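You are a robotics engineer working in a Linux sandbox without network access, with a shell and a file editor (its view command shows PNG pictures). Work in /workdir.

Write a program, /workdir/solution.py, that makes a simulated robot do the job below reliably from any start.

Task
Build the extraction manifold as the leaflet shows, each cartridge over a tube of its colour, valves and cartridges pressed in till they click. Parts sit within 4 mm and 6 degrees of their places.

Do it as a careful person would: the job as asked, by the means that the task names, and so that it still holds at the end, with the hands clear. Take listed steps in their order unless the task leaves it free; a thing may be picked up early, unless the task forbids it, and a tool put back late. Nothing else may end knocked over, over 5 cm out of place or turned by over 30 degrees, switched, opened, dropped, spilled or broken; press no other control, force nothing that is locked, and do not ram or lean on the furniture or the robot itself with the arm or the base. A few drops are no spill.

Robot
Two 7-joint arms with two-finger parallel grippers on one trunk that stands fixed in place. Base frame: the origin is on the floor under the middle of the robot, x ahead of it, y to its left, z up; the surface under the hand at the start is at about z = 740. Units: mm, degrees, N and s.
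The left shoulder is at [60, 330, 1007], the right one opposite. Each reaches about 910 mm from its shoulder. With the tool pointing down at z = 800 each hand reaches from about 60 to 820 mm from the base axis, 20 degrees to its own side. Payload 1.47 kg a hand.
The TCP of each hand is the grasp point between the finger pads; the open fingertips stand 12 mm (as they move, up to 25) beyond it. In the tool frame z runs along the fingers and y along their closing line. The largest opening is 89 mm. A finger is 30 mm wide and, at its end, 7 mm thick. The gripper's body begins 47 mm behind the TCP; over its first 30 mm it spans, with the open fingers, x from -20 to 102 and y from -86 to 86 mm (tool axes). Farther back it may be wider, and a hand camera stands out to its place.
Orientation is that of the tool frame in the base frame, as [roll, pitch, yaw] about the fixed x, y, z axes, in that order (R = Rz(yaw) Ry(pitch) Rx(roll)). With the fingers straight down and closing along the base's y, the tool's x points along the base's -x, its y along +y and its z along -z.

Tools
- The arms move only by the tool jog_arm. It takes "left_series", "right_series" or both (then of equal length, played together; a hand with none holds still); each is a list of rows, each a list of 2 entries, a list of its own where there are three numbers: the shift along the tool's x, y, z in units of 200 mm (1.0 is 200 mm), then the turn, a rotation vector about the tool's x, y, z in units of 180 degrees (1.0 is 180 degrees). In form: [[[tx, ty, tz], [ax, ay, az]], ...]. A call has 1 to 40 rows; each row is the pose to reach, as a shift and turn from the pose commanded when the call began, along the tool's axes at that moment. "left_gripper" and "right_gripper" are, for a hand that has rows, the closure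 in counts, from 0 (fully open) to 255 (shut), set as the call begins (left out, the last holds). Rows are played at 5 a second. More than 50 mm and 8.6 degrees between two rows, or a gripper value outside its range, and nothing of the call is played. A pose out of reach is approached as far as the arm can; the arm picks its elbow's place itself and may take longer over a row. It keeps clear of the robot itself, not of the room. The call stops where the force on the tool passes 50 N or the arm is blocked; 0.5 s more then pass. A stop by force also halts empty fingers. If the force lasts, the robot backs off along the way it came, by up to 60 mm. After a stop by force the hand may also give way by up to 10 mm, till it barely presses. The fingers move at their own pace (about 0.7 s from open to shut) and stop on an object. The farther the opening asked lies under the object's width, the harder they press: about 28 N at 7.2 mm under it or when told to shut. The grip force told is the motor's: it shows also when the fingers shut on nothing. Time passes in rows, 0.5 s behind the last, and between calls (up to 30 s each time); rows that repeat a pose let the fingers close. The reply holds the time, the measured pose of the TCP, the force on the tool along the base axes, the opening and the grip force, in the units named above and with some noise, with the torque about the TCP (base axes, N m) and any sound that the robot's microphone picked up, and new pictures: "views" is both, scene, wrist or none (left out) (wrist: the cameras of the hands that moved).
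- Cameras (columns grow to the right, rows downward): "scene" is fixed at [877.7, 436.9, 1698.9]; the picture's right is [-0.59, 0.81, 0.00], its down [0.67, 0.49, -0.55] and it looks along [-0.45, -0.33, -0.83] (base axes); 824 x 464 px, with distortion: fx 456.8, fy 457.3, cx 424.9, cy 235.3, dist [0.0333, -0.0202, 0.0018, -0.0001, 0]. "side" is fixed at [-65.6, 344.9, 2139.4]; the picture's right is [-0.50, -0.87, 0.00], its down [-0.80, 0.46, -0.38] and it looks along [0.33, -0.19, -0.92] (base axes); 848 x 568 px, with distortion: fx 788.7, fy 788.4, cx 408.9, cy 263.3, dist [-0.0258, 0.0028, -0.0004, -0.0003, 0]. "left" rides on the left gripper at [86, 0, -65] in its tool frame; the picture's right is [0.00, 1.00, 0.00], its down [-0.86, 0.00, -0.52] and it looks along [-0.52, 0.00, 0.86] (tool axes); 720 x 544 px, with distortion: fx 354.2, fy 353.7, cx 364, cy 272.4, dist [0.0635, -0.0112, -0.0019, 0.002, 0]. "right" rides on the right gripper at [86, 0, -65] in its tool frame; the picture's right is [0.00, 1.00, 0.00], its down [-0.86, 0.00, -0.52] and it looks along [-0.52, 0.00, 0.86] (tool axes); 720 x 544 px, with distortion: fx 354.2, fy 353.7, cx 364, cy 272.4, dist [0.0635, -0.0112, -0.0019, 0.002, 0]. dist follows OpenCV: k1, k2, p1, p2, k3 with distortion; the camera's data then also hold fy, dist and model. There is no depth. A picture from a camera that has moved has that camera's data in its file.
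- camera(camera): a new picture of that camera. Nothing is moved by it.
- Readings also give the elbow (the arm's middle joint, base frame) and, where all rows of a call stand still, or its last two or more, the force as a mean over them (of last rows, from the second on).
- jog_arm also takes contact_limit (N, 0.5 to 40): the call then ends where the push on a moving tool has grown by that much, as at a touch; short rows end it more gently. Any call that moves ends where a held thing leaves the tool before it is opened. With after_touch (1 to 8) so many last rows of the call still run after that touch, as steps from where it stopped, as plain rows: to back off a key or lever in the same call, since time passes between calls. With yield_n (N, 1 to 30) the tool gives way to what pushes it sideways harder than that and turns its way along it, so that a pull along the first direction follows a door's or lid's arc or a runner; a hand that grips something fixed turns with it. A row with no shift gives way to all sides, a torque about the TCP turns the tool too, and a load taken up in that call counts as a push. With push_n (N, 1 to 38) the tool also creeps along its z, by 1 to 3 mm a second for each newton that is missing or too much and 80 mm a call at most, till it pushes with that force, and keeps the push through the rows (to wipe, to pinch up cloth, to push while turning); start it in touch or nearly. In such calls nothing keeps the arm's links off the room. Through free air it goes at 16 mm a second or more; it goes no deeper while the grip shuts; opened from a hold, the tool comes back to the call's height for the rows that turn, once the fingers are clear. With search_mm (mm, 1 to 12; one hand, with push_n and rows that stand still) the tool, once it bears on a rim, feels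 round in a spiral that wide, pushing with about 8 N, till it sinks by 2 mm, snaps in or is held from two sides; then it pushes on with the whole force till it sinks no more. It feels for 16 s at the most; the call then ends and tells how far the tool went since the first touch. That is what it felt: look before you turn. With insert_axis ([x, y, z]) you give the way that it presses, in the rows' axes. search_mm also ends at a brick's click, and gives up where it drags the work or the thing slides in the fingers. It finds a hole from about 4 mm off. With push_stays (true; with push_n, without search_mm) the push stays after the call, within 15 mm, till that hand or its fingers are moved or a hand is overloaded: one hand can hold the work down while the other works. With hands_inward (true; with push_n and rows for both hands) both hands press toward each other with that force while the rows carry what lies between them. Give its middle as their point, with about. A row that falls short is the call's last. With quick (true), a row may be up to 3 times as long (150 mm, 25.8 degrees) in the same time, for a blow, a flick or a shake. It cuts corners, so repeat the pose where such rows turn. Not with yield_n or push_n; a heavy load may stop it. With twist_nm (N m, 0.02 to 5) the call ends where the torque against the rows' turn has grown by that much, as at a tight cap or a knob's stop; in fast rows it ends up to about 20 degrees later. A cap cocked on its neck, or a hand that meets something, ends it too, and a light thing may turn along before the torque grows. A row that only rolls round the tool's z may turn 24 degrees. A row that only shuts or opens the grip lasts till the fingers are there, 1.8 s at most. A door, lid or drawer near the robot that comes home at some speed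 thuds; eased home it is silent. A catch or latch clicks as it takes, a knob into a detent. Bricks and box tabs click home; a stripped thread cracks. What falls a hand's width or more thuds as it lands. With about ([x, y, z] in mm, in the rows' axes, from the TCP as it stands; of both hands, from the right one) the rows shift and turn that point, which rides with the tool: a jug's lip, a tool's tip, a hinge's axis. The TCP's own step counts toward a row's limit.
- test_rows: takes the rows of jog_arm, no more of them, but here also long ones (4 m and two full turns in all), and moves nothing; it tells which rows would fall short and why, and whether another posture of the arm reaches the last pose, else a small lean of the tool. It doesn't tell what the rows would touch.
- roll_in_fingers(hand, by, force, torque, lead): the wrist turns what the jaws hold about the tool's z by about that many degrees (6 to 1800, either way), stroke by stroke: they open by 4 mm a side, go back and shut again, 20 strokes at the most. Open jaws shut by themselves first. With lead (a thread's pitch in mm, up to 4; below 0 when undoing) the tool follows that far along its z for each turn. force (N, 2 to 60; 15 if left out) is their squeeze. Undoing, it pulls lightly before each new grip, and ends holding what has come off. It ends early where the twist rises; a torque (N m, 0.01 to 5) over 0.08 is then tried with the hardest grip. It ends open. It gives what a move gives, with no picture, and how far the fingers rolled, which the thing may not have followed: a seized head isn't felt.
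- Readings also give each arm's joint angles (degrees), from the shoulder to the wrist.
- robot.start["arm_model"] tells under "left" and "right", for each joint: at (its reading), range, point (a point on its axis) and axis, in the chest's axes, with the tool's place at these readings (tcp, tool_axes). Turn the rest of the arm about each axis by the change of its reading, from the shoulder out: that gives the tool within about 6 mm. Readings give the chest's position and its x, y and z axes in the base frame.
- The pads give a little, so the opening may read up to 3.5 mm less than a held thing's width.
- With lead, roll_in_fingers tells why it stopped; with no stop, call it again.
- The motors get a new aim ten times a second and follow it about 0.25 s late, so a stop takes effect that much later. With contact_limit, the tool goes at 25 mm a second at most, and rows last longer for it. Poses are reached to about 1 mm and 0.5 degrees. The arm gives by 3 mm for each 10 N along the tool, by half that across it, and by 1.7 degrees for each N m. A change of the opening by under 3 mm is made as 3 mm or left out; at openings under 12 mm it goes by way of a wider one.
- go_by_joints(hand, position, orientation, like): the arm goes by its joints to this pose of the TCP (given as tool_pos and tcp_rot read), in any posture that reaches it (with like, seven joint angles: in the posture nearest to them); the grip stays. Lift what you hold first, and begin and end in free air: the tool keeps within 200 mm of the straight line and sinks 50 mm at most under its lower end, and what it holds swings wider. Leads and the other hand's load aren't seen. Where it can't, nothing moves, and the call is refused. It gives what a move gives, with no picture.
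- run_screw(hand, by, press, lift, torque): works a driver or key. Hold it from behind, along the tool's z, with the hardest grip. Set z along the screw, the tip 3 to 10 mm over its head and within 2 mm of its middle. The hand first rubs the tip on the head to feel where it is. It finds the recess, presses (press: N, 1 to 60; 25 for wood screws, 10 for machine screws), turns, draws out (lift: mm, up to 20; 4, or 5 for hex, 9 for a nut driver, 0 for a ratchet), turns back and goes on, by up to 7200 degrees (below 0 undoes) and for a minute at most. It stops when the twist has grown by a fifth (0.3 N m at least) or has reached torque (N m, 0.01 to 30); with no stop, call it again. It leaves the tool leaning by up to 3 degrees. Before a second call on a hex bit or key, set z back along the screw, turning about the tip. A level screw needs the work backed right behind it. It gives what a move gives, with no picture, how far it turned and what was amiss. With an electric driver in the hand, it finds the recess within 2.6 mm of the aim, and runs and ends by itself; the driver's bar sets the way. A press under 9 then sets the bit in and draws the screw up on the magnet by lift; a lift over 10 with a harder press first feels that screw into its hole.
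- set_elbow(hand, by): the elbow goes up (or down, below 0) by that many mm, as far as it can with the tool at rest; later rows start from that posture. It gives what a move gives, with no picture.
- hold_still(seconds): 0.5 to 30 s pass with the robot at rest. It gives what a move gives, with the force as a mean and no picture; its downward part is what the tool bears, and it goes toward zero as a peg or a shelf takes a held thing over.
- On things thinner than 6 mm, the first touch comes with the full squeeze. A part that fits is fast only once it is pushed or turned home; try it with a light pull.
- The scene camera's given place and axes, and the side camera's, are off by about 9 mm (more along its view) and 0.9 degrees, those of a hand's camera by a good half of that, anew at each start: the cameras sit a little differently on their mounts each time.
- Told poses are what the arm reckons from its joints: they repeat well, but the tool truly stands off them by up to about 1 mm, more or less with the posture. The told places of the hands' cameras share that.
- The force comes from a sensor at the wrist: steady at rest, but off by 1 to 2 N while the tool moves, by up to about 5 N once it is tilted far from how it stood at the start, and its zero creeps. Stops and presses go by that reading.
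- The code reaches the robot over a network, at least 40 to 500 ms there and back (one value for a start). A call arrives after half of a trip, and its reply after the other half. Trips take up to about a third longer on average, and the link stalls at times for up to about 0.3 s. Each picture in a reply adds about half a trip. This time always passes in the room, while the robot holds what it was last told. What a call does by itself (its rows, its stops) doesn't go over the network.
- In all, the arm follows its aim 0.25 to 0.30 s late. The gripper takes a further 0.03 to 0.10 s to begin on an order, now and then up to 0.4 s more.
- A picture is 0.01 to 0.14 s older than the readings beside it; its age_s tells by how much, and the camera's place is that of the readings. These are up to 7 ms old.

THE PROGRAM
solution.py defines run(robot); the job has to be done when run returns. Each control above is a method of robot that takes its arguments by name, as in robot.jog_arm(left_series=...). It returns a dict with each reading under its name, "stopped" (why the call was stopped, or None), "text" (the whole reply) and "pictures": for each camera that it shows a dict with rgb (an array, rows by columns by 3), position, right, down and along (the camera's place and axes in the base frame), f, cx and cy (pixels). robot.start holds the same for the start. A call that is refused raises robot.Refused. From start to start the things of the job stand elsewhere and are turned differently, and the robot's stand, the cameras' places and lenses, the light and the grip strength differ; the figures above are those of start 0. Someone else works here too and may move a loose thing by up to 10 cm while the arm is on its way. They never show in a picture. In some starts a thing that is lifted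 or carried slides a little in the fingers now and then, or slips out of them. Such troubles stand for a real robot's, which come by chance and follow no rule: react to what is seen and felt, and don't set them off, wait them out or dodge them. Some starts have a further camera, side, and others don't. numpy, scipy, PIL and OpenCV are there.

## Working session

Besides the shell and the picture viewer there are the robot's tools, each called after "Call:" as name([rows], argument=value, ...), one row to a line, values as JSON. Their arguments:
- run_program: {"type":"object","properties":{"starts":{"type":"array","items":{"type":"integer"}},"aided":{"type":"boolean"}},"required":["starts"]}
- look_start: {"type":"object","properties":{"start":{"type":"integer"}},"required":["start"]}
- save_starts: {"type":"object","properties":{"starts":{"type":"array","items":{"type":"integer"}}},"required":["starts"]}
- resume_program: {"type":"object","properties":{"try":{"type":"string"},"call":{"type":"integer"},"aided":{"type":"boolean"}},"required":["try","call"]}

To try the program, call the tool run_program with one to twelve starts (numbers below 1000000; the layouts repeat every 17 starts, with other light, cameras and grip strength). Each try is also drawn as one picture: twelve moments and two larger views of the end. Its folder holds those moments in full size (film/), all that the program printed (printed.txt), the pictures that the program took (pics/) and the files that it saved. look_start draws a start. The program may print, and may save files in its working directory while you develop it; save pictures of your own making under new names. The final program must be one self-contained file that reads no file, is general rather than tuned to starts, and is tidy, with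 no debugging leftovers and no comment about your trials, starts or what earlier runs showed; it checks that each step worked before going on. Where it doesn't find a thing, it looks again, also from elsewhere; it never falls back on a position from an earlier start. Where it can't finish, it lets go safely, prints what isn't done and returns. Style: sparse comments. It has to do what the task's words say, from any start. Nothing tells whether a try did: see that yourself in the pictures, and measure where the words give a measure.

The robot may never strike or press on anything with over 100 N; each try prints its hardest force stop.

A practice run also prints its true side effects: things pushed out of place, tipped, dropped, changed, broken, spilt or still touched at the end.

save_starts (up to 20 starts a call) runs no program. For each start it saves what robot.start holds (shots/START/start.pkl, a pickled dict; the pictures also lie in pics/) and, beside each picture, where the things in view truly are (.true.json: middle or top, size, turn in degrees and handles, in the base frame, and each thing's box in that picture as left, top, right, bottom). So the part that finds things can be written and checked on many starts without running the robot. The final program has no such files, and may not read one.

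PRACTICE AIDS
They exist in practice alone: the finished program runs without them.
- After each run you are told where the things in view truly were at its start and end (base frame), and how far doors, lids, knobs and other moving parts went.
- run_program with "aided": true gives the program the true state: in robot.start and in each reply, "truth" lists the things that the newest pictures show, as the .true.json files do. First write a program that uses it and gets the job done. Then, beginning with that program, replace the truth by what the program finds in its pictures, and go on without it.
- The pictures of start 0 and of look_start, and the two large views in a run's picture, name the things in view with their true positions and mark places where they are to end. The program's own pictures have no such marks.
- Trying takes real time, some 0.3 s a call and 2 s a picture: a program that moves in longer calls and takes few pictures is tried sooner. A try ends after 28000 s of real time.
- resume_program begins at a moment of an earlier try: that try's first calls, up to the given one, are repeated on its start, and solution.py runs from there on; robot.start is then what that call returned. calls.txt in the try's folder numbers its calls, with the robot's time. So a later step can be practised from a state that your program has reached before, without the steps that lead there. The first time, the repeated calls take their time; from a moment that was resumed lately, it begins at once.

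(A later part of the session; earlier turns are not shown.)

```bash
cd /workdir; wc -l src/*.py dev/*.py; cat build.py; cat dev/wrap.py; cat dev/hooks.py; nproc; free -g
```

```text
   143 src/a_geometry.py
   235 src/b_shapes.py
   213 src/c_vision.py
   250 src/d_search.py
   256 src/e_arm.py
   170 src/f_bench.py
   550 src/g_job.py
    46 dev/base0.py
    48 dev/cal1.py
    14 dev/capture.py
     6 dev/ed.py
     9 dev/fake.py
    31 dev/hooks.py
    78 dev/kin.py
    56 dev/lab.py
    13 dev/mont.py
    35 dev/off.py
    21 dev/p_twist.py
    10 dev/presses.py
    17 dev/probe_hold.py
   119 dev/probe_survey.py
    19 dev/probe_way.py
    21 dev/replay.py
    30 dev/slides.py
    14 dev/stats.py
     7 dev/t_common.py
     6 dev/t_go.py
    13 dev/track.py
     6 dev/truth.py
    97 dev/wrap.py
  2533 total
import glob, sys
src = '\n\n'.join(open(f).read() for f in sorted(glob.glob('/workdir/src/*.py')))
if len(sys.argv) > 1:
    args = sys.argv[2:]
    replay = [a for a in args if ':' in a]
    for a in args:
        if a.endswith('.py'): src += '\n\n' + open(a).read()
    src += '\n\nOPT = %r\n' % {a.split('=')[0]: int(a.split('=')[1]) for a in args if '=' in a}
    src += '\n\nREPLAY = %r\n' % (replay[0] if replay else None) + open('/workdir/dev/wrap.py').read()
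open('/workdir/solution.py', 'w').write(src)
OPT = globals().get('OPT', {})
import pickle, time as _time, traceback, sys as _sys, os as _os
np.set_printoptions(precision=1, suppress=True, linewidth=220)
LOG = open('log.txt', 'w', buffering=1); CALLS = [0]; TRUTH = {}
def log(*a): print('  #', *a, file=LOG)
def pack(reply):
    r = dict(reply)
    r['pictures'] = {k: {**p, 'rgb': cv2.imencode('.png', p['rgb'][..., ::-1], [cv2.IMWRITE_PNG_COMPRESSION, 1])[1]} for k, p in (reply.get('pictures') or {}).items() if k in ('left', 'right', 'scene')}
    return r
def unpack(r):
    return {**r, 'pictures': {k: {**p, 'rgb': cv2.imdecode(p['rgb'], 1)[..., ::-1].copy()} for k, p in r['pictures'].items()}}
def records(path):
    out = []
    with open(path, 'rb') as f:
        while True:
            try: out.append(pickle.load(f))
            except EOFError: return out
class EndOfTape(BaseException): pass
class Recorder:
    def __init__(s, robot, tape=None, out='rec.pkl'):
        s.robot, s.tape, s.out = robot, tape or [], open(out, 'wb')
        s.Refused = robot.Refused if robot else type('Refused', (Exception,), {})
        first = s.tape.pop(0) if s.tape else ('start', {}, pack(robot.start))
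        pickle.dump(first, s.out); s.start = unpack(first[2])
    def __getattr__(s, name):
        def call(**kw):
            CALLS[0] += 1
            if s.tape:
                n, _, r = s.tape.pop(0)
                if n != name: log('TAPE MISMATCH', n, name); raise EndOfTape
            elif s.robot is None: raise EndOfTape
            else:
                try: r = pack(getattr(s.robot, name)(**kw))
                except s.Refused as e: r = str(e)
            pickle.dump((name, kw, r), s.out); s.out.flush()
            f = _sys._getframe(1); stack = []
            while f:
                if f.f_code.co_name not in ('nudge', 'play', 'command', 'run', 'persist', 'build', 'put', '<module>', 'plain_run', 'logged', '<genexpr>', '<listcomp>') and 'self' in f.f_locals: stack.append(f.f_code.co_name)
                f = f.f_back
            side = kw.get('hand') or ('left' if 'left_series' in kw else 'right')
            if isinstance(r, str):
                print(CALLS[0], '>'.join(stack[::-1]), 'REFUSED', r[:200], file=LOG); raise s.Refused(r)
            extra = [l[:70] for l in r['text'].split('\n') if not l.startswith(('left', 'right', 'chest', 'time', 'picture', 'truth')) and 'changed by as much' not in l and l.strip()]
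            print(CALLS[0], '>'.join(stack[::-1][-4:]), side[0], np.array(r[side + '_tool_pos']), 'F', np.array(r[side + '_ft_force']), 'w', r[side + '_width'],
                  'PIC' if r['pictures'] else '', 'touch' if 'changed by as much' in r['text'] else '', *extra, file=LOG)
            if r.get('truth'): TRUTH['now'] = r['truth']
            return unpack(r)
        return call
_print = print
def print(*a, **k):
    _print(*a, **k)
    if 'file' not in k:
        _print('>>>', *a, file=LOG); SETBACKS[0] += 1
        if SETBACKS[0] >= OPT.get('stop', 99): raise RuntimeError('dev stop')
SETBACKS = [0]
if _os.path.exists('/workdir/dev/hooks.py'): exec(open('/workdir/dev/hooks.py').read())
STATE = {}
SHAPES = {s.name: s for s in (LEAFLET, LOW_STAND, HIGH_STAND, LID, RACK, TANK, VALVE, CARTRIDGE, TUBE)}
def save_state(job):
    b = job.bench; pk = lambda t: (t.shape.name, t.pose.p, t.pose.R, t.colour)
    out = {k: [pk(t) for t in getattr(b, k)] for k in ('standing', 'loose')}
    out['built'] = [pk(t) for t in b.manifold()]
    out.update(front=b.front, mounts=[a.mount for a in job.arms], surveys=job.surveys, calls=CALLS[0])
    pickle.dump(out, open(f'state{CALLS[0]}.pkl', 'wb')); log('state', CALLS[0])
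def load_state(job, st):
    un = lambda k: [Thing(SHAPES[n], Pose(p, R), c) for n, p, R, c in st[k]]
    b = job.bench; b.standing, b.loose = un('standing'), un('loose'); b.tank, *rest = un('built')
    for t in rest:
        b.parts[min((s for s in itertools.chain(*STAGES) if s.shape is t.shape), key=lambda s: length(b.tank.pose(s.place().p) - t.pose.p))] = t
    if rest: b.tank.shape = FILLED_TANK
    b.front, job.surveys = st['front'], st['surveys']
    for a, m in zip(job.arms, st['mounts']): a.mount[:] = m
if 'Job' in globals():
    _init, _persist = Job.__init__, Job.persist
    def _new_init(self, robot):
        _init(self, robot)
        if STATE: load_state(self, STATE)
    def _new_persist(job, action, *args):
        arg = args[0] if args else None
        if isinstance(arg, Step) and arg in job.bench.parts: return True
        if STATE and isinstance(arg, list) and CALLS[0] == STATE['calls'] and (not OPT.get('audit') or len(job.bench.parts) != {TUBE: 7, VALVE: 14, CARTRIDGE: 20}[arg[0].shape]): return True
        if job.bench.tank: save_state(job)
        if isinstance(arg, Step) and len(job.bench.parts) >= OPT.get('upto', 99): raise RuntimeError('dev upto')
        return _persist(job, action, *args)
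    Job.__init__, Job.persist = _new_init, _new_persist
plain_run = run
def run(robot):
    tape = None
    if REPLAY and REPLAY.count(':') == 1:
        path, n = REPLAY.split(':'); tape = records(f'/workdir/runs/{path}/rec.pkl')[:int(n) + 1]
    elif REPLAY:
        path, _, n = REPLAY.split(':'); STATE.update(pickle.load(open(f'/workdir/runs/{path}/state{n}.pkl', 'rb'))); CALLS[0] = int(n)
        pickle.dump(STATE, open('state_first.pkl', 'wb'))
    t0 = _time.time()
    try: plain_run(Recorder(robot, tape))
    except Exception: _print(traceback.format_exc()[-300:]); traceback.print_exc(file=LOG)
    _print('calls', CALLS[0], 'real %.0f cpu %.0f' % (_time.time() - t0, _time.process_time()))
def near_truth(name, p):
    ts = [t for t in TRUTH.get('now', []) if name in t['name']]
    return min(ts, key=lambda t: length(np.array(t['centre']) - p)) if ts else None
def describe(t):
    if t is None: return 'None'
    if isinstance(t.shape, Rod):
        c = t.pose((3.5, 0, 17.5) if t.shape is VALVE else (0, 0, t.shape.length / 2)); s = f'{t} {c} ax {t.pose.R[:, 2].round(2).tolist()} x {t.pose.R[:, 0].round(2).tolist()}'
    else:
        c = t.pose((0, -15, 56.5) if t.shape in TANKS else (0, 0, {RACK: 48, LID: 29.5}.get(t.shape, 0))); s = f'{t} {c} yaw {t.pose.yaw:.1f}'
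    tr = near_truth(t.shape.name, c)
    if tr and length(np.array(tr['centre']) - c) < 25: s += f" TRUE err {c - tr['centre']} yaw {tr['yaw']} tilt {tr['tilt']}"
    return s + f' sup {t.support:.2f}/{t.seen}'
def trace(owner, name, show):
    f = getattr(owner, name) if owner else globals()[name]
    def logged(*a, **k):
        r = f(*a, **k)
        try: log(name, show(r, *a))
        except Exception as e: log(name, 'hook failed', repr(e))
        return r
    setattr(owner, name, logged) if owner else globals().__setitem__(name, logged)
trace(None, 'calibrate', lambda r, v, t: f'{r} {v[0].mount.round(2).tolist()}')
trace(None, 'find_again', lambda r, t, *a: describe(r) + (f' moved {r.pose.p - t.pose.p}' if r else ''))
trace(None, 'measure_offered', lambda r, t, v, b, axes: describe(r) + f' shift {(r.pose.p - t.pose.p) @ axes} roll {heading(r.pose.R[:, 0] @ axes):.0f} tilt {np.degrees(r.pose.R[:, 2] @ axes)[:2]}')
trace(None, 'measure_held', lambda r, t, v, axes: describe(r) + f' tipshift {(r.pose(r.shape.length * Z) - t.pose(r.shape.length * Z)) @ axes} roll {heading(r.pose.R[:, 0] @ axes):.1f} tilt {np.degrees(r.pose.R[:, 2] @ axes)[:2]}')
trace(Job, 'inspect_rod', lambda r, *a: describe(r))
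trace(Job, 'survey', lambda r, s, *a: ' '.join(f'{t}{t.pose.p[:2].round().astype(int).tolist()}{t.support:.2f}' for t in s.bench.standing + s.bench.loose))
trace(Job, 'grasp_for', lambda g, s, rod, *a: g and f'{rod} {g.arm.side} final {g.final} open {g.opening} yaw {wrap(heading(-g.pose.R[:, 0]) - heading(rod.pose.R[:, 2])):.0f} lean {np.degrees(np.arccos(-g.pose.R[2, 2].clip(-1, 1))):.0f} room {g.room(s.bench.boxes(but=rod)):.1f}')
trace(None, 'measure_slide', lambda r, t, v, axes: f'mark {(r.mark - t.mark) @ axes} roll {wrap(r.pose.yaw - t.pose.yaw):.1f} yaw {wrap(r.pose.yaw + 90):.1f} ' + describe(r).split('] ')[-1])
trace(None, 'measure_seated', lambda r, t, *a: f'{r} dz {r.tip[2] - t.tip[2]:.1f} lean {lean(r):.1f} roll {wrap(r.pose.yaw - t.pose.yaw):.1f} yaw {wrap(r.pose.yaw + 90):.1f} ' + describe(r).split('TRUE')[-1])
trace(Job, 'press', lambda r, s, goal, *a: f'height {r:.1f} click {s.left.clicked} goal {goal.p}')
trace(Job, 'put', lambda r, s, step: '=' * 20 + describe(s.bench.parts[step]))
2
               total        used        free      shared  buff/cache   available
Mem:               3           0           3           0           0           3
Swap:              0           0           0
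```

```bash
cd /workdir; cat src/a_geometry.py src/b_shapes.py
```

```text
"""Builds the extraction manifold: rack, tubes, lid, valves, cartridges.

The left hand assembles. The right hand picks lying parts up and hands them over.
Units are mm, degrees and N.
"""
import collections
import contextlib
import copy
import functools
import itertools

import cv2
import numpy as np
from scipy import ndimage
from scipy.optimize import least_squares
from scipy.spatial.transform import Rotation

TABLE = 740.0
X, Y, Z = np.eye(3)


# ---------------------------------------------------------------- geometry

def length(v):
    return np.linalg.norm(v, axis=-1)


def unit(v):
    v = np.asarray(v, float)
    return v / (length(v)[..., None] + 1e-12)


def dot(a, b):
    return (a * b).sum(-1)


def cross(a, b):
    return a[..., [1, 2, 0]] * b[..., [2, 0, 1]] - a[..., [2, 0, 1]] * b[..., [1, 2, 0]]


def turn(axis, degrees=1.0):
    return cv2.Rodrigues(np.asarray(axis, float) * np.radians(degrees))[0]


def rotvec(R):
    return Rotation.from_matrix(R).as_rotvec(degrees=True)


def wrap(degrees):
    return (degrees + 180.0) % 360.0 - 180.0


def heading(v):
    return np.degrees(np.arctan2(v[1], v[0]))


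def frame(z, x):
    """Axes with the given z, and with x as near to the given one as can be."""
    z = unit(z)
    x = unit(x - z * (z @ x))
    return np.c_[x, cross(z, x), z]


def downward(yaw, lean=0.0):
    """Tool axes with the fingers down; the camera looks toward `yaw`, and so does the lean."""
    return turn(Z, yaw) @ turn(Y, -lean) @ np.diag([-1.0, 1.0, -1.0])


class Pose:
    def __init__(self, p=(0, 0, 0), R=np.eye(3)):
        self.p, self.R = np.array(p, float), R

    def __matmul__(self, other):
        return Pose(self(other.p), self.R @ other.R)

    def __add__(self, shift):
        return Pose(self.p + shift, self.R)

    def __sub__(self, shift):
        return Pose(self.p - shift, self.R)

    def __call__(self, points):
        return self.p + np.asarray(points) @ self.R.T

    def local(self, points):
        return (points - self.p) @ self.R

    def inverse(self):
        return Pose(-self.p @ self.R, self.R.T)

    @property
    def yaw(self):
        return heading(self.R[:, 0])


def turned(pose, R, pivot):
    return Pose(pivot, R) @ (pose - pivot)


def standing(x, y, yaw, z=TABLE):
    return Pose((x, y, z), turn(Z, yaw))


class Box:
    def __init__(self, pose, half):
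        self.pose, self.half = pose, half

    def moved(self, pose):
        return Box(pose @ self.pose, self.half)

    def distance(self, points):
        d = np.abs(self.pose.local(points)) - self.half
        return length(np.maximum(d, 0)) + np.minimum(d.max(-1), 0)

    def hides(self, eye, points):
        start = self.pose.local(eye)
        way = self.pose.local(points) - start + 1e-9
        a, b = (-self.half - start) / way, (self.half - start) / way
        near, far = np.minimum(a, b).max(-1), np.maximum(a, b).min(-1)
        return (near < far) & (far > 0) & ((1 - near) * length(way) > 1.0)

    def skin(self, spacing):
        ticks = [np.linspace(-h, h, int(np.ceil(2 * h / spacing)) + 1) for h in self.half]
        points = np.stack(np.meshgrid(*ticks), -1).reshape(-1, 3)
        return self.pose(points[(np.abs(points) > self.half - 1e-6).any(1)])


def span(x, y, z, R=np.eye(3)):
    """A box from its range along each axis; a single number is a half width."""
    ranges = np.array([(-r, r) if np.isscalar(r) else sorted(r) for r in (x, y, z)], float)
    return Box(Pose(R @ ranges.mean(1), R), (ranges[:, 1] - ranges[:, 0]) / 2)


def clearance(points, boxes, most=200.0):
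    """Each point's distance from the nearest box."""
    flat = points.reshape(-1, 3)
    middle = (flat.min(0) + flat.max(0)) / 2
    reach = length(flat.max(0) - middle) + most
    least = np.full(points.shape[:-1], most)
    for box in boxes:
        if box.distance(middle) < reach:
            least = np.minimum(least, box.distance(points))
    return least
# ---------------------------------------------------------------- shapes

GREY, RED, YELLOW, BLUE, GREEN, OWN = range(6)
COLOURS = {RED: "red", YELLOW: "yellow", BLUE: "blue"}
COLUMNS = {RED: -46.0, YELLOW: 0.0, BLUE: 46.0}
GRID = [(x, y) for y in (24.0, -24.0) for x in COLUMNS.values()]
ROW = [(x, 0.0) for x in np.arange(-100.0, 101.0, 40.0)]
LENS = Pose((86.4, 0, -65.8), np.array([[0, -0.8555, -0.5179], [1, 0, 0], [0, -0.5179, 0.8555]]))
LENS_TILT = 31.2


def edge(points, tangent, outward, channel, face, other=0 * Z):
    """Samples of an edge whose inside is high in `channel`.

    With two faces it shows as an outline; with one it is a mark on that face.
    """
    columns = points, tangent, outward, face, other
    return np.c_[np.hstack(np.broadcast_arrays(*map(np.atleast_2d, columns))),
                 np.full(len(points), channel)]


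def line(a, b, spacing):
    count = max(1, round(length(b - a) / spacing))
    return a + (np.arange(count)[:, None] + 0.5) / count * (b - a)


def spokes(count, offset=0.0):
    angles = 2 * np.pi * (np.arange(count) + offset) / count
    return np.c_[np.cos(angles), np.sin(angles), np.zeros(count)]


def box_edges(box, channel, spacing, trim=0.5, axes=(0, 1, 2)):
    rows = []
    for i, s, t in itertools.product(axes, (-1, 1), (-1, 1)):
        j, k = (i + 1) % 3, (i + 2) % 3
        along, a, b = box.pose.R[:, i], s * box.pose.R[:, j], t * box.pose.R[:, k]
        middle = box.pose.p + a * box.half[j] + b * box.half[k]
        end = along * (box.half[i] - trim)
        rows.append(edge(line(middle - end, middle + end, spacing), along, a + b, channel, a, b))
    return rows


def rectangle(middle, u, v, channel, face, spacing, sign=1):
    return [edge(line(middle + s * a - 0.85 * b, middle + s * a + 0.85 * b, spacing), unit(b),
                 sign * s * unit(a), channel, face)
            for a, b in ((u, v), (v, u)) for s in (-1, 1)]


def holes(places, z, radius, face=Z):
    out = spokes(12)
    return [edge(radius * out + (x, y, z), cross(Z, out), -out, GREY, face) for x, y in places]


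class Shape:
    """A thing that stands on the bench; its origin is under its middle.

    `opaque` boxes hide other things, and `shades` hide its own edges.
    """

    def __init__(self, name, top, half, boxes, edges, places=(), opaque=None, shades=()):
        self.name, self.top, self.half, self.places = name, top, half, places
        self.boxes, self.opaque, self.shades = boxes, opaque or boxes, shades
        self.edges = np.vstack(edges)
        self.points = np.vstack([box.skin(15) for box in boxes])

    def hides(self, eye, points):
        return np.any([np.zeros(len(points)), *(box.hides(eye, points) for box in self.shades)], 0)


def outline(half, heights, spacing):
    return box_edges(span(*half, heights), GREY, spacing, trim=8, axes=(0, 1))


def stand(name, top, radius):
    half = (125, 32)
    return Shape(name, top, half, [span(*half, (0, top))], outline(half, (top - 8, top), 9) + holes(ROW, top, radius), ROW)


def rack():
    half = (73.5, 48.5)
    edges = outline(half, (0, 4), 5) + outline(half, (52, 58), 5) + holes(GRID, 56, 8.5)
    opaque = [span(*half, (52, 55)), span(66, 38, (4, 52))]
    boxes = [span(*half, (0, 58)), span(7, 7, (58, 96))]
    return Shape("rack", 58, half, boxes, edges, GRID, opaque, [*opaque, span(9, 9, (59, 98))])


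def lid():
    half = (83, 58)
    edges = outline(half, (25, 38), 5) + holes(GRID, 38, 5.25)
    boxes = [span(*half, (0, 38)), span(7, 7, (38, 59))]
    return Shape("lid", 38, half, boxes, edges, GRID, [span(*half, (25, 38))], [span(9, 9, (39, 61))])


def tank(empty):
    walls = [span((s * 75, s * 83), 58, (0, 113)) for s in (-1, 1)]
    walls += [span(83, (s * 50, s * 58), (0, 113)) for s in (-1, 1)]
    fittings = span(66, (-88, -58), (0, 70))
    edges = rectangle(113 * Z, 83 * X, 58 * Y, GREY, Z, 6) + rectangle(113 * Z, 75 * X, 50 * Y, GREY, Z, 6, -1) * empty
    for (colour, x), face in itertools.product(COLUMNS.items(), (-Y, Y)):
        edges += rectangle(np.array([x, -58, 99]), 12 * X, 8 * Z, colour, face, 5)
    return Shape("tank", 113, (83, 58), walls + [fittings, span(83, 58, (0, 11))], edges)


def leaflet():
    slope = turn(X, 57.5)
    board = span(210, (0, 297), (-3, 4), slope).moved(Pose((0, -20, 0)))
    edges = [edge(line(np.array([-205, -20, 3]), np.array([205, -20, 3]), 12), X, -Y, GREY, Z)]
    for s in (-1, 1):
        corner = np.array([s * 210, -20, 5])
        edges.append(edge(line(corner, corner + 200 * slope[:, 1], 12), slope[:, 1], s * X, GREY, slope[:, 2]))
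    return Shape("leaflet", 3, (210, 20), [board, span(210, (-20, 172), (0, 6)), span(210, (135, 172), (0, 250))], edges)


class Rod:
    """A round part. Its origin is the middle of its top; z runs to its tip and x to its tap.

    `rest` is the height of its top and its slope when it lies. It is picked up `across` so far
    from its top, and held from above with the fingertips at `depth`.
    """

    def __init__(self, name, sections, rest, across, depth, tap=None, bore=None):
        self.name, self.sections, self.tap = name, sections, tap
        self.rest, self.across, self.depth = rest, across, depth
        self.length = sections[-1][1]
        self.radius = self.radius_at(self.length / 2)
        mark = tap or next(span(r, r, (a, b)) for a, b, r, channel in sections if channel == OWN)
        self.mark, self.mark_half = mark.pose.p, mark.half
        self.boxes = [span(r, r, (a, b)) for a, b, r, _ in sections] + ([tap] if tap else [])
        self.opaque = self.boxes
        self.roll = 15 if tap else 0.01
        self.core = np.outer(np.linspace(3, self.length - 12, 8), Z)
        self.points = np.vstack([r * spokes(8) + s * Z for a, b, r, _ in sections
                                 for s in np.linspace(a, b, 2 + int((b - a) / 12))]
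                                + ([tap.skin(14)] if tap else []))
        edges = box_edges(tap, GREEN, 1.5) if tap else []
        edges += holes([(0, 0)], bore[1], bore[0], -Z) if bore else []
        out, before, after = spokes(32), spokes(32, -0.5), spokes(32, 0.5)
        for a, b, r, channel in sections:
            if channel is None:
                continue
            edges += [edge(r * out + s, Z, out, channel, before, after) for s in line(a * Z, b * Z, 2.5)]
            for s, end in ((a, -Z), (b, Z)):
                rim = r * out + s * Z
                if channel == OWN:
                    edges.append(edge(rim, cross(Z, out), end, OWN, out))
                elif self.radius_at(s + end[2] * 0.1) < r - 0.5:
                    edges.append(edge(rim, cross(Z, out), out + end, channel, out, end))
        self.edges = np.vstack(edges)

    def radius_at(self, s):
        return sum(r * ((s >= a) & (s < b)) for a, b, r, _ in self.sections)

    def hides_mark(self, eyes):
        return (eyes[:, 0] < -0.8 * length(eyes[:, :2])) & bool(self.tap)

    def hides(self, eye, points):
        way = points + np.array([1.5, 3, 5, 8, 12, 17, 23, 30])[:, None, None] * unit(eye - points)
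        hidden = (length(way[..., :2]) < self.radius_at(way[..., 2]) - 0.4).any(0)
        hidden &= length(points[:, :2]) > self.radius_at(points[:, 2]) - 3
        return hidden | Box(self.tap.pose, self.tap.half - 0.3).hides(eye, points) if self.tap else hidden


TANK, FILLED_TANK = TANKS = tank(empty=True), tank(empty=False)
RACK, LID = PLATES = rack(), lid()
LEAFLET = leaflet()
LOW_STAND, HIGH_STAND = stand("valve stand", 20, 2.6), stand("stand", 48, 9)
VALVE = Rod("valve", [(0, 27.3, 6.1, GREY), (27.3, 35, 1.8, GREY)], (6, 0), 30, 10,
            tap=span((9.3, 12.7), 1.45, (11.4, 25.2)), bore=(2.15, 1.3))
CARTRIDGE = Rod("cartridge", [(0, 2.5, 9.9, GREY), (2.5, 6.5, 7.9, GREY), (6.5, 30.4, 8.15, OWN),
                              (30.4, 66.3, 7.9, GREY), (66.3, 74.1, 2, GREY)], (9.8, 1.7), 48, 14)
TUBE = Rod("tube", [(0, 2, 8, None), (2, 20, 8.3, OWN), (20, 85, 8, None)], (8, 0), 50, 22)


class Thing:
    def __init__(self, shape, pose, colour=GREY):
        self.shape, self.pose, self.colour = shape, pose, colour
        self.support = self.seen = 0.0

    def __str__(self):
        return f"{COLOURS.get(self.colour, '')} {self.shape.name}".strip()

    @property
    def upright(self):
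        return self.pose.R[2, 2] < -0.9

    @property
    def tip(self):
        return self.pose(self.shape.length * Z)

    @property
    def middle(self):
        return self.pose(self.shape.length / 2 * Z)

    @property
    def mark(self):
        return self.pose(self.shape.mark)

    def at(self, pose):
        return Thing(self.shape, pose, self.colour)

    def boxes(self):
        return [box.moved(self.pose) for box in self.shape.boxes]

    def points(self):
        return self.pose(self.shape.points)

    def places(self):
        return self.pose([(x, y, self.shape.top) for x, y in self.shape.places])


def solids(things):
    return [box for thing in things for box in thing.boxes()]


def screens(things):
    return [box.moved(thing.pose) for thing in things for box in thing.shape.opaque]


def fingertip(width):
    """How far the fingers stand beyond the TCP; they swing on 56 mm links."""
    return np.sqrt(56 ** 2 - (width / 2 - 8.5) ** 2) - 30.6


def gripper(width):
    """Boxes in the tool frame: eight for the fingers and their links, then the body and the camera."""
    tip, w = fingertip(width), width / 2
    boxes = []
    for s in (-1, 1):
        boxes += [span(15, (s * w, s * (w + 7)), (tip - 42, tip)),
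                  span(8, (s * w, s * (w + 13)), (tip - 42, tip - 14)),
                  span(13, (s * (w + 1), s * (w + 20)), (tip - 58, tip - 38)),
                  span(15, (s * 8, s * max(56, w + 32)), (-55, tip - 56))]
    return boxes + [span(7, 50 + 0.83 * w, (-88, -50)), span((-24, 31), 51, (-80, -47)),
                    span((-34, 36), 51, (-150, -80)), span(40, 54, (-195, -150)), span(65, 65, (-260, -195)),
                    span((-56, -30), 18, (-118, -81)), span((36, 72), 6, (-128, -95)), span((70, 109), 15, (-100, -64))]
```

```bash
cd /workdir; cat src/c_vision.py
```

```text
# ---------------------------------------------------------------- vision

def channels(rgb):
    r, g, b = np.moveaxis(rgb.astype(np.float32), -1, 0)
    return np.stack([(r + g + b) / 3, r - np.maximum(g, b), np.minimum(r, g) - b,
                     b - np.maximum(r, g), g - np.maximum(r, b)])


def vividness(rgb):
    return channels(rgb) / (rgb.max(-1) + 25.0)


def mounted(told, mount):
    return told @ Pose(mount[:3], turn(mount[3:]))


class View:
    """An undistorted hand-camera picture; `mount` is that camera's correction, shared by its views."""

    def __init__(self, picture, mount, fingers):
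        self.K = np.array([[picture["f"], 0, picture["cx"]], [0, picture["fy"], picture["cy"]], [0, 0, 1]])
        size = picture["rgb"].shape[1::-1]
        maps = cv2.initUndistortRectifyMap(self.K, np.array(picture["dist"]), None, self.K, size, cv2.CV_32FC1)
        self.rgb = cv2.remap(picture["rgb"], *maps, cv2.INTER_CUBIC, borderMode=cv2.BORDER_REPLICATE)
        self.margin = np.array([26, 14])
        axes = np.c_[picture["right"], picture["down"], picture["along"]]
        self.told = Pose(picture["position"], Rotation.from_matrix(axes).as_matrix())
        self.mount, self.fingers = mount, fingers

    @property
    def pose(self):
        return mounted(self.told, self.mount)

    def without(self, boxes):
        view = copy.copy(self)
        view.fingers = self.fingers + boxes
        return view

    def project(self, points, pose=None):
        q = (pose or self.pose).local(points) @ self.K.T
        return q[..., :2] / np.maximum(q[..., 2:], 1.0)

    def ray(self, pixel):
        return unit(self.pose.R @ np.linalg.solve(self.K, np.r_[pixel, 1]))

    def shows(self, points, boxes=()):
        uv, eye = self.project(points), self.pose.p
        shown = ((uv > self.margin) & (uv < self.rgb.shape[1::-1] - self.margin)).all(-1)
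        for box in (*self.fingers, *boxes):
            if shown.any():
                shown[shown] = ~box.hides(eye, points[shown])
        return shown

    def sample(self, uv):
        return cv2.remap(self.rgb, uv.astype(np.float32), None, cv2.INTER_LINEAR,
                         borderMode=cv2.BORDER_REPLICATE)


def plan(middle, half, step, z):
    x, y = np.meshgrid(*(m + np.arange(-h, h + step / 2, step) for m, h in zip(middle, half)))
    return np.stack([x, y, np.full_like(x, z)], -1)


def outline_field(views, grid):
    """Low inside bright outlines that lie in the grid's plane, high just outside them."""
    total, count = np.zeros((2, *grid.shape[:2]), np.float32), 0.5
    for view in views:
        shown = ndimage.binary_erosion(view.shows(grid), iterations=3, border_value=1)
        grey = np.log(view.sample(view.project(grid)).mean(-1, dtype=np.float32) + 30)
        slope = np.array(np.gradient(cv2.GaussianBlur(grey, None, 0.8)))
        total += shown * slope / (np.hypot(*slope) + 0.06)
        count = count + shown
    total /= count
    return cv2.GaussianBlur(np.gradient(total[0], axis=0) + np.gradient(total[1], axis=1), None, 0.7)


def locate(shape, views, middle, half, yaws, count=1, floor=TABLE, step=2.0):
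    """The likeliest places of a shape's outline around `middle`."""
    radius = int(np.hypot(*shape.half) / step) + 2
    grid = plan(middle, np.add(half, radius * step), step, floor + shape.top)
    field = outline_field(views, grid).astype(np.float32)
    around = plan((0, 0), (radius * step,) * 2, step, 0)
    scores = []
    for yaw in yaws:
        inside = (shape.half - np.abs(around @ turn(Z, yaw))[..., :2]).min(-1)
        template = np.clip(inside / step + 0.5, 0, 1)
        if shape in TANKS:
            template -= np.clip((inside - 8) / step + 0.5, 0, 1)
        scores.append(-cv2.matchTemplate(field, template.astype(np.float32), cv2.TM_CCORR))
    best, which = np.max(scores, 0), np.argmax(scores, 0)
    places = grid[radius:-radius, radius:-radius]
    found = []
    for _ in range(count):
        peak = np.unravel_index(best.argmax(), best.shape)
        found.append(Thing(shape, standing(*places[peak][:2], yaws[which[peak]], floor)))
        best[length(places - places[peak]) < 25] = -np.inf
    return found


def match_edges(view, thing, pose, reach, boxes):
    """For each visible edge sample: its place, image normal, the pixel found and how clearly."""
    rows = thing.shape.edges
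    eye = pose.local(view.pose.p)
    sight = unit(eye - rows[:, :3])
    first, second = dot(sight, rows[:, 9:12]), dot(sight, rows[:, 12:15])
    rows = rows[np.where(rows[:, 12:15].any(1), first * second < 0, first > 0.3)]
    rows = rows[~thing.shape.hides(eye, rows[:, :3]) & view.shows(pose(rows[:, :3]), boxes)]
    if not len(rows):
        return None
    uv = view.project(pose(rows[:, :3]))
    along = unit(view.project(pose(rows[:, :3] + 0.1 * rows[:, 3:6])) - uv)
    normal = along[:, ::-1] * (1, -1)
    normal *= np.sign(dot(normal, view.project(pose(rows[:, :3] + 0.1 * rows[:, 6:9])) - uv))[:, None]
    pixels = max(1.5, reach * view.K[0, 0] / np.median(length(eye - rows[:, :3])))
    offsets = np.arange(-np.ceil(pixels) - 2, np.ceil(pixels) + 2.1, 0.5)
    across = uv[:, None] + offsets[:, None] * normal[:, None]
    rgb = np.mean([view.sample(across + s * along[:, None]) for s in (-0.8, 0, 0.8)], 0)
    channel = np.where(rows[:, 15] == OWN, thing.colour, rows[:, 15]).astype(int)
    index = np.arange(len(rows))
    fall = -2 * ndimage.gaussian_filter1d(channels(rgb)[channel, index], 1.4, order=1, mode="nearest")
    peaks = fall * (fall >= np.roll(fall, 1, 1)) * (fall >= np.roll(fall, -1, 1)) * (np.abs(offsets) <= pixels)
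    best = (np.sqrt(np.maximum(peaks, 0)) * np.exp(-(offsets / pixels) ** 2)).argmax(1).clip(1, len(offsets) - 2)
    a, b, c = (fall[index, best + k] for k in (-1, 0, 1))
    offset = offsets[best] + 0.25 * np.clip((a - c) / np.minimum(a - 2 * b + c, -1e-6), -1, 1)
    clarity = np.clip(peaks[index, best] / (2.5 + 0.035 * rgb.mean(-1)[index, best]) - 0.5, 0, 1)
    return rows[:, :3], normal, uv + offset[:, None] * normal, clarity, pixels


def fit(thing, views, spread, boxes=(), axes=np.eye(3), pivot=None, reaches=(6, 4, 2.5, 1.5, 1)):
    """The thing moved onto its edges in the views.

    `spread` is how far it may shift along, and turn about, `axes`. The result's `support` is the
    share of its visible edges that were found, and `seen` is their number.
    """
    pivot = thing.pose.p if pivot is None else pivot
    # Each view gets a small image shift and a glare width of its own.
    stiffness = 1 / np.r_[spread, [0.5, 0.5, 0.5] * len(views)] ** 2
    x = np.zeros(len(stiffness))

    def posed():
        R = turn(axes @ x[3:6])
        return Pose(pivot + axes @ x[:3] + R @ (thing.pose.p - pivot), R @ thing.pose.R)

    for reach in reaches:
        matches = [match_edges(view, thing, posed(), reach, boxes) for view in views]
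        for _ in range(3):
            H, g, pose = np.diag(stiffness), stiffness * x, posed()
            found = seen = 0
            for k, (view, match) in enumerate(zip(views, matches)):
                if match is None:
                    continue
                local, normal, target, clarity, pixels = match
                points, own = pose(local), slice(6 + 3 * k, 9 + 3 * k)
                uv = view.project(points)
                slope = np.stack([dot(normal, view.project(points + 0.01 * e) - uv) for e in np.eye(3)], 1) / 0.01
                J = np.zeros((len(points), len(x)))
                J[:, :3] = slope @ axes
                J[:, 3:6] = np.radians(cross(points - pivot - axes @ x[:3], slope) @ axes)
                J[:, own] = np.c_[normal, np.ones(len(points))]
                error = dot(normal, uv - target) + J[:, own] @ x[own]
                weight = clarity / (1 + (error / (0.4 * pixels)) ** 2) ** 2
                H += J.T @ (weight[:, None] * J)
                g += J.T @ (weight * error)
                found += clarity[np.abs(error) < 0.6 * pixels].sum()
                seen += len(points)
            x -= np.linalg.solve(H, g)
    result = thing.at(posed())
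    result.support, result.seen = found / max(seen, 1), seen
    return result


def fit_standing(thing, views, boxes=(), give=1.0, **options):
    return fit(thing, views, (8, 8, 3 if thing.shape is HIGH_STAND else give, 0.1, 0.1, 4), boxes, **options)


def find_dots(view, thing):
    """Pairs of a place on the thing and the pixel of the dark dot that is seen there."""
    pairs = []
    for local, place in zip(thing.shape.places, thing.places()):
        grid = plan(place[:2], (11, 11), 0.5, place[2])
        if not view.shows(grid[::11, ::11]).all():
            continue
        grey = view.sample(view.project(grid)).mean(-1)
        dark = np.clip(1 - grey / np.percentile(grey, 70), 0.12, 1) - 0.12
        if dark.max() < 0.2:
            continue
        middle = (grid * dark[..., None]).sum((0, 1)) / dark.sum()
        if dark[length(grid - middle) > 8].sum() < 0.03 * dark.sum():
            pairs.append(((*local, thing.shape.top), view.project(middle)))
    return pairs


def calibrate(views, things):
    """Corrects the mount of the views' camera from the dots on the things; returns the dots that agree."""
    sightings = []
    for view, (k, thing) in itertools.product(views, enumerate(things)):
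        if view.shows(thing.places()).sum() >= 3:
            here = locate(thing.shape, [view], thing.pose.p[:2], (26, 26), thing.pose.yaw + np.arange(-4, 5, 2))[0]
            pairs = find_dots(view, fit_standing(here, [view], give=3))
            if len(pairs) >= 3:
                sightings.append((view, k, *map(np.array, zip(*pairs))))
    if len(sightings) < 3:
        return 0

    def errors(x):
        poses = [standing(*place) for place in x[6:].reshape(-1, 3)]
        misses = [view.project(poses[k](local), mounted(view.told, x[:6])) - uv for view, k, local, uv in sightings]
        return np.r_[np.vstack(misses).ravel(), 0.1 * x[:3], x[3:6]]

    start = np.r_[np.zeros(6), np.ravel([(*thing.pose.p[:2], thing.pose.yaw) for thing in things])]
    x = least_squares(errors, start, loss="soft_l1", f_scale=0.7).x
    views[0].mount[:] = x[:6]
    return int((length(errors(x)[:-6].reshape(-1, 2)) < 1.5).sum())
```

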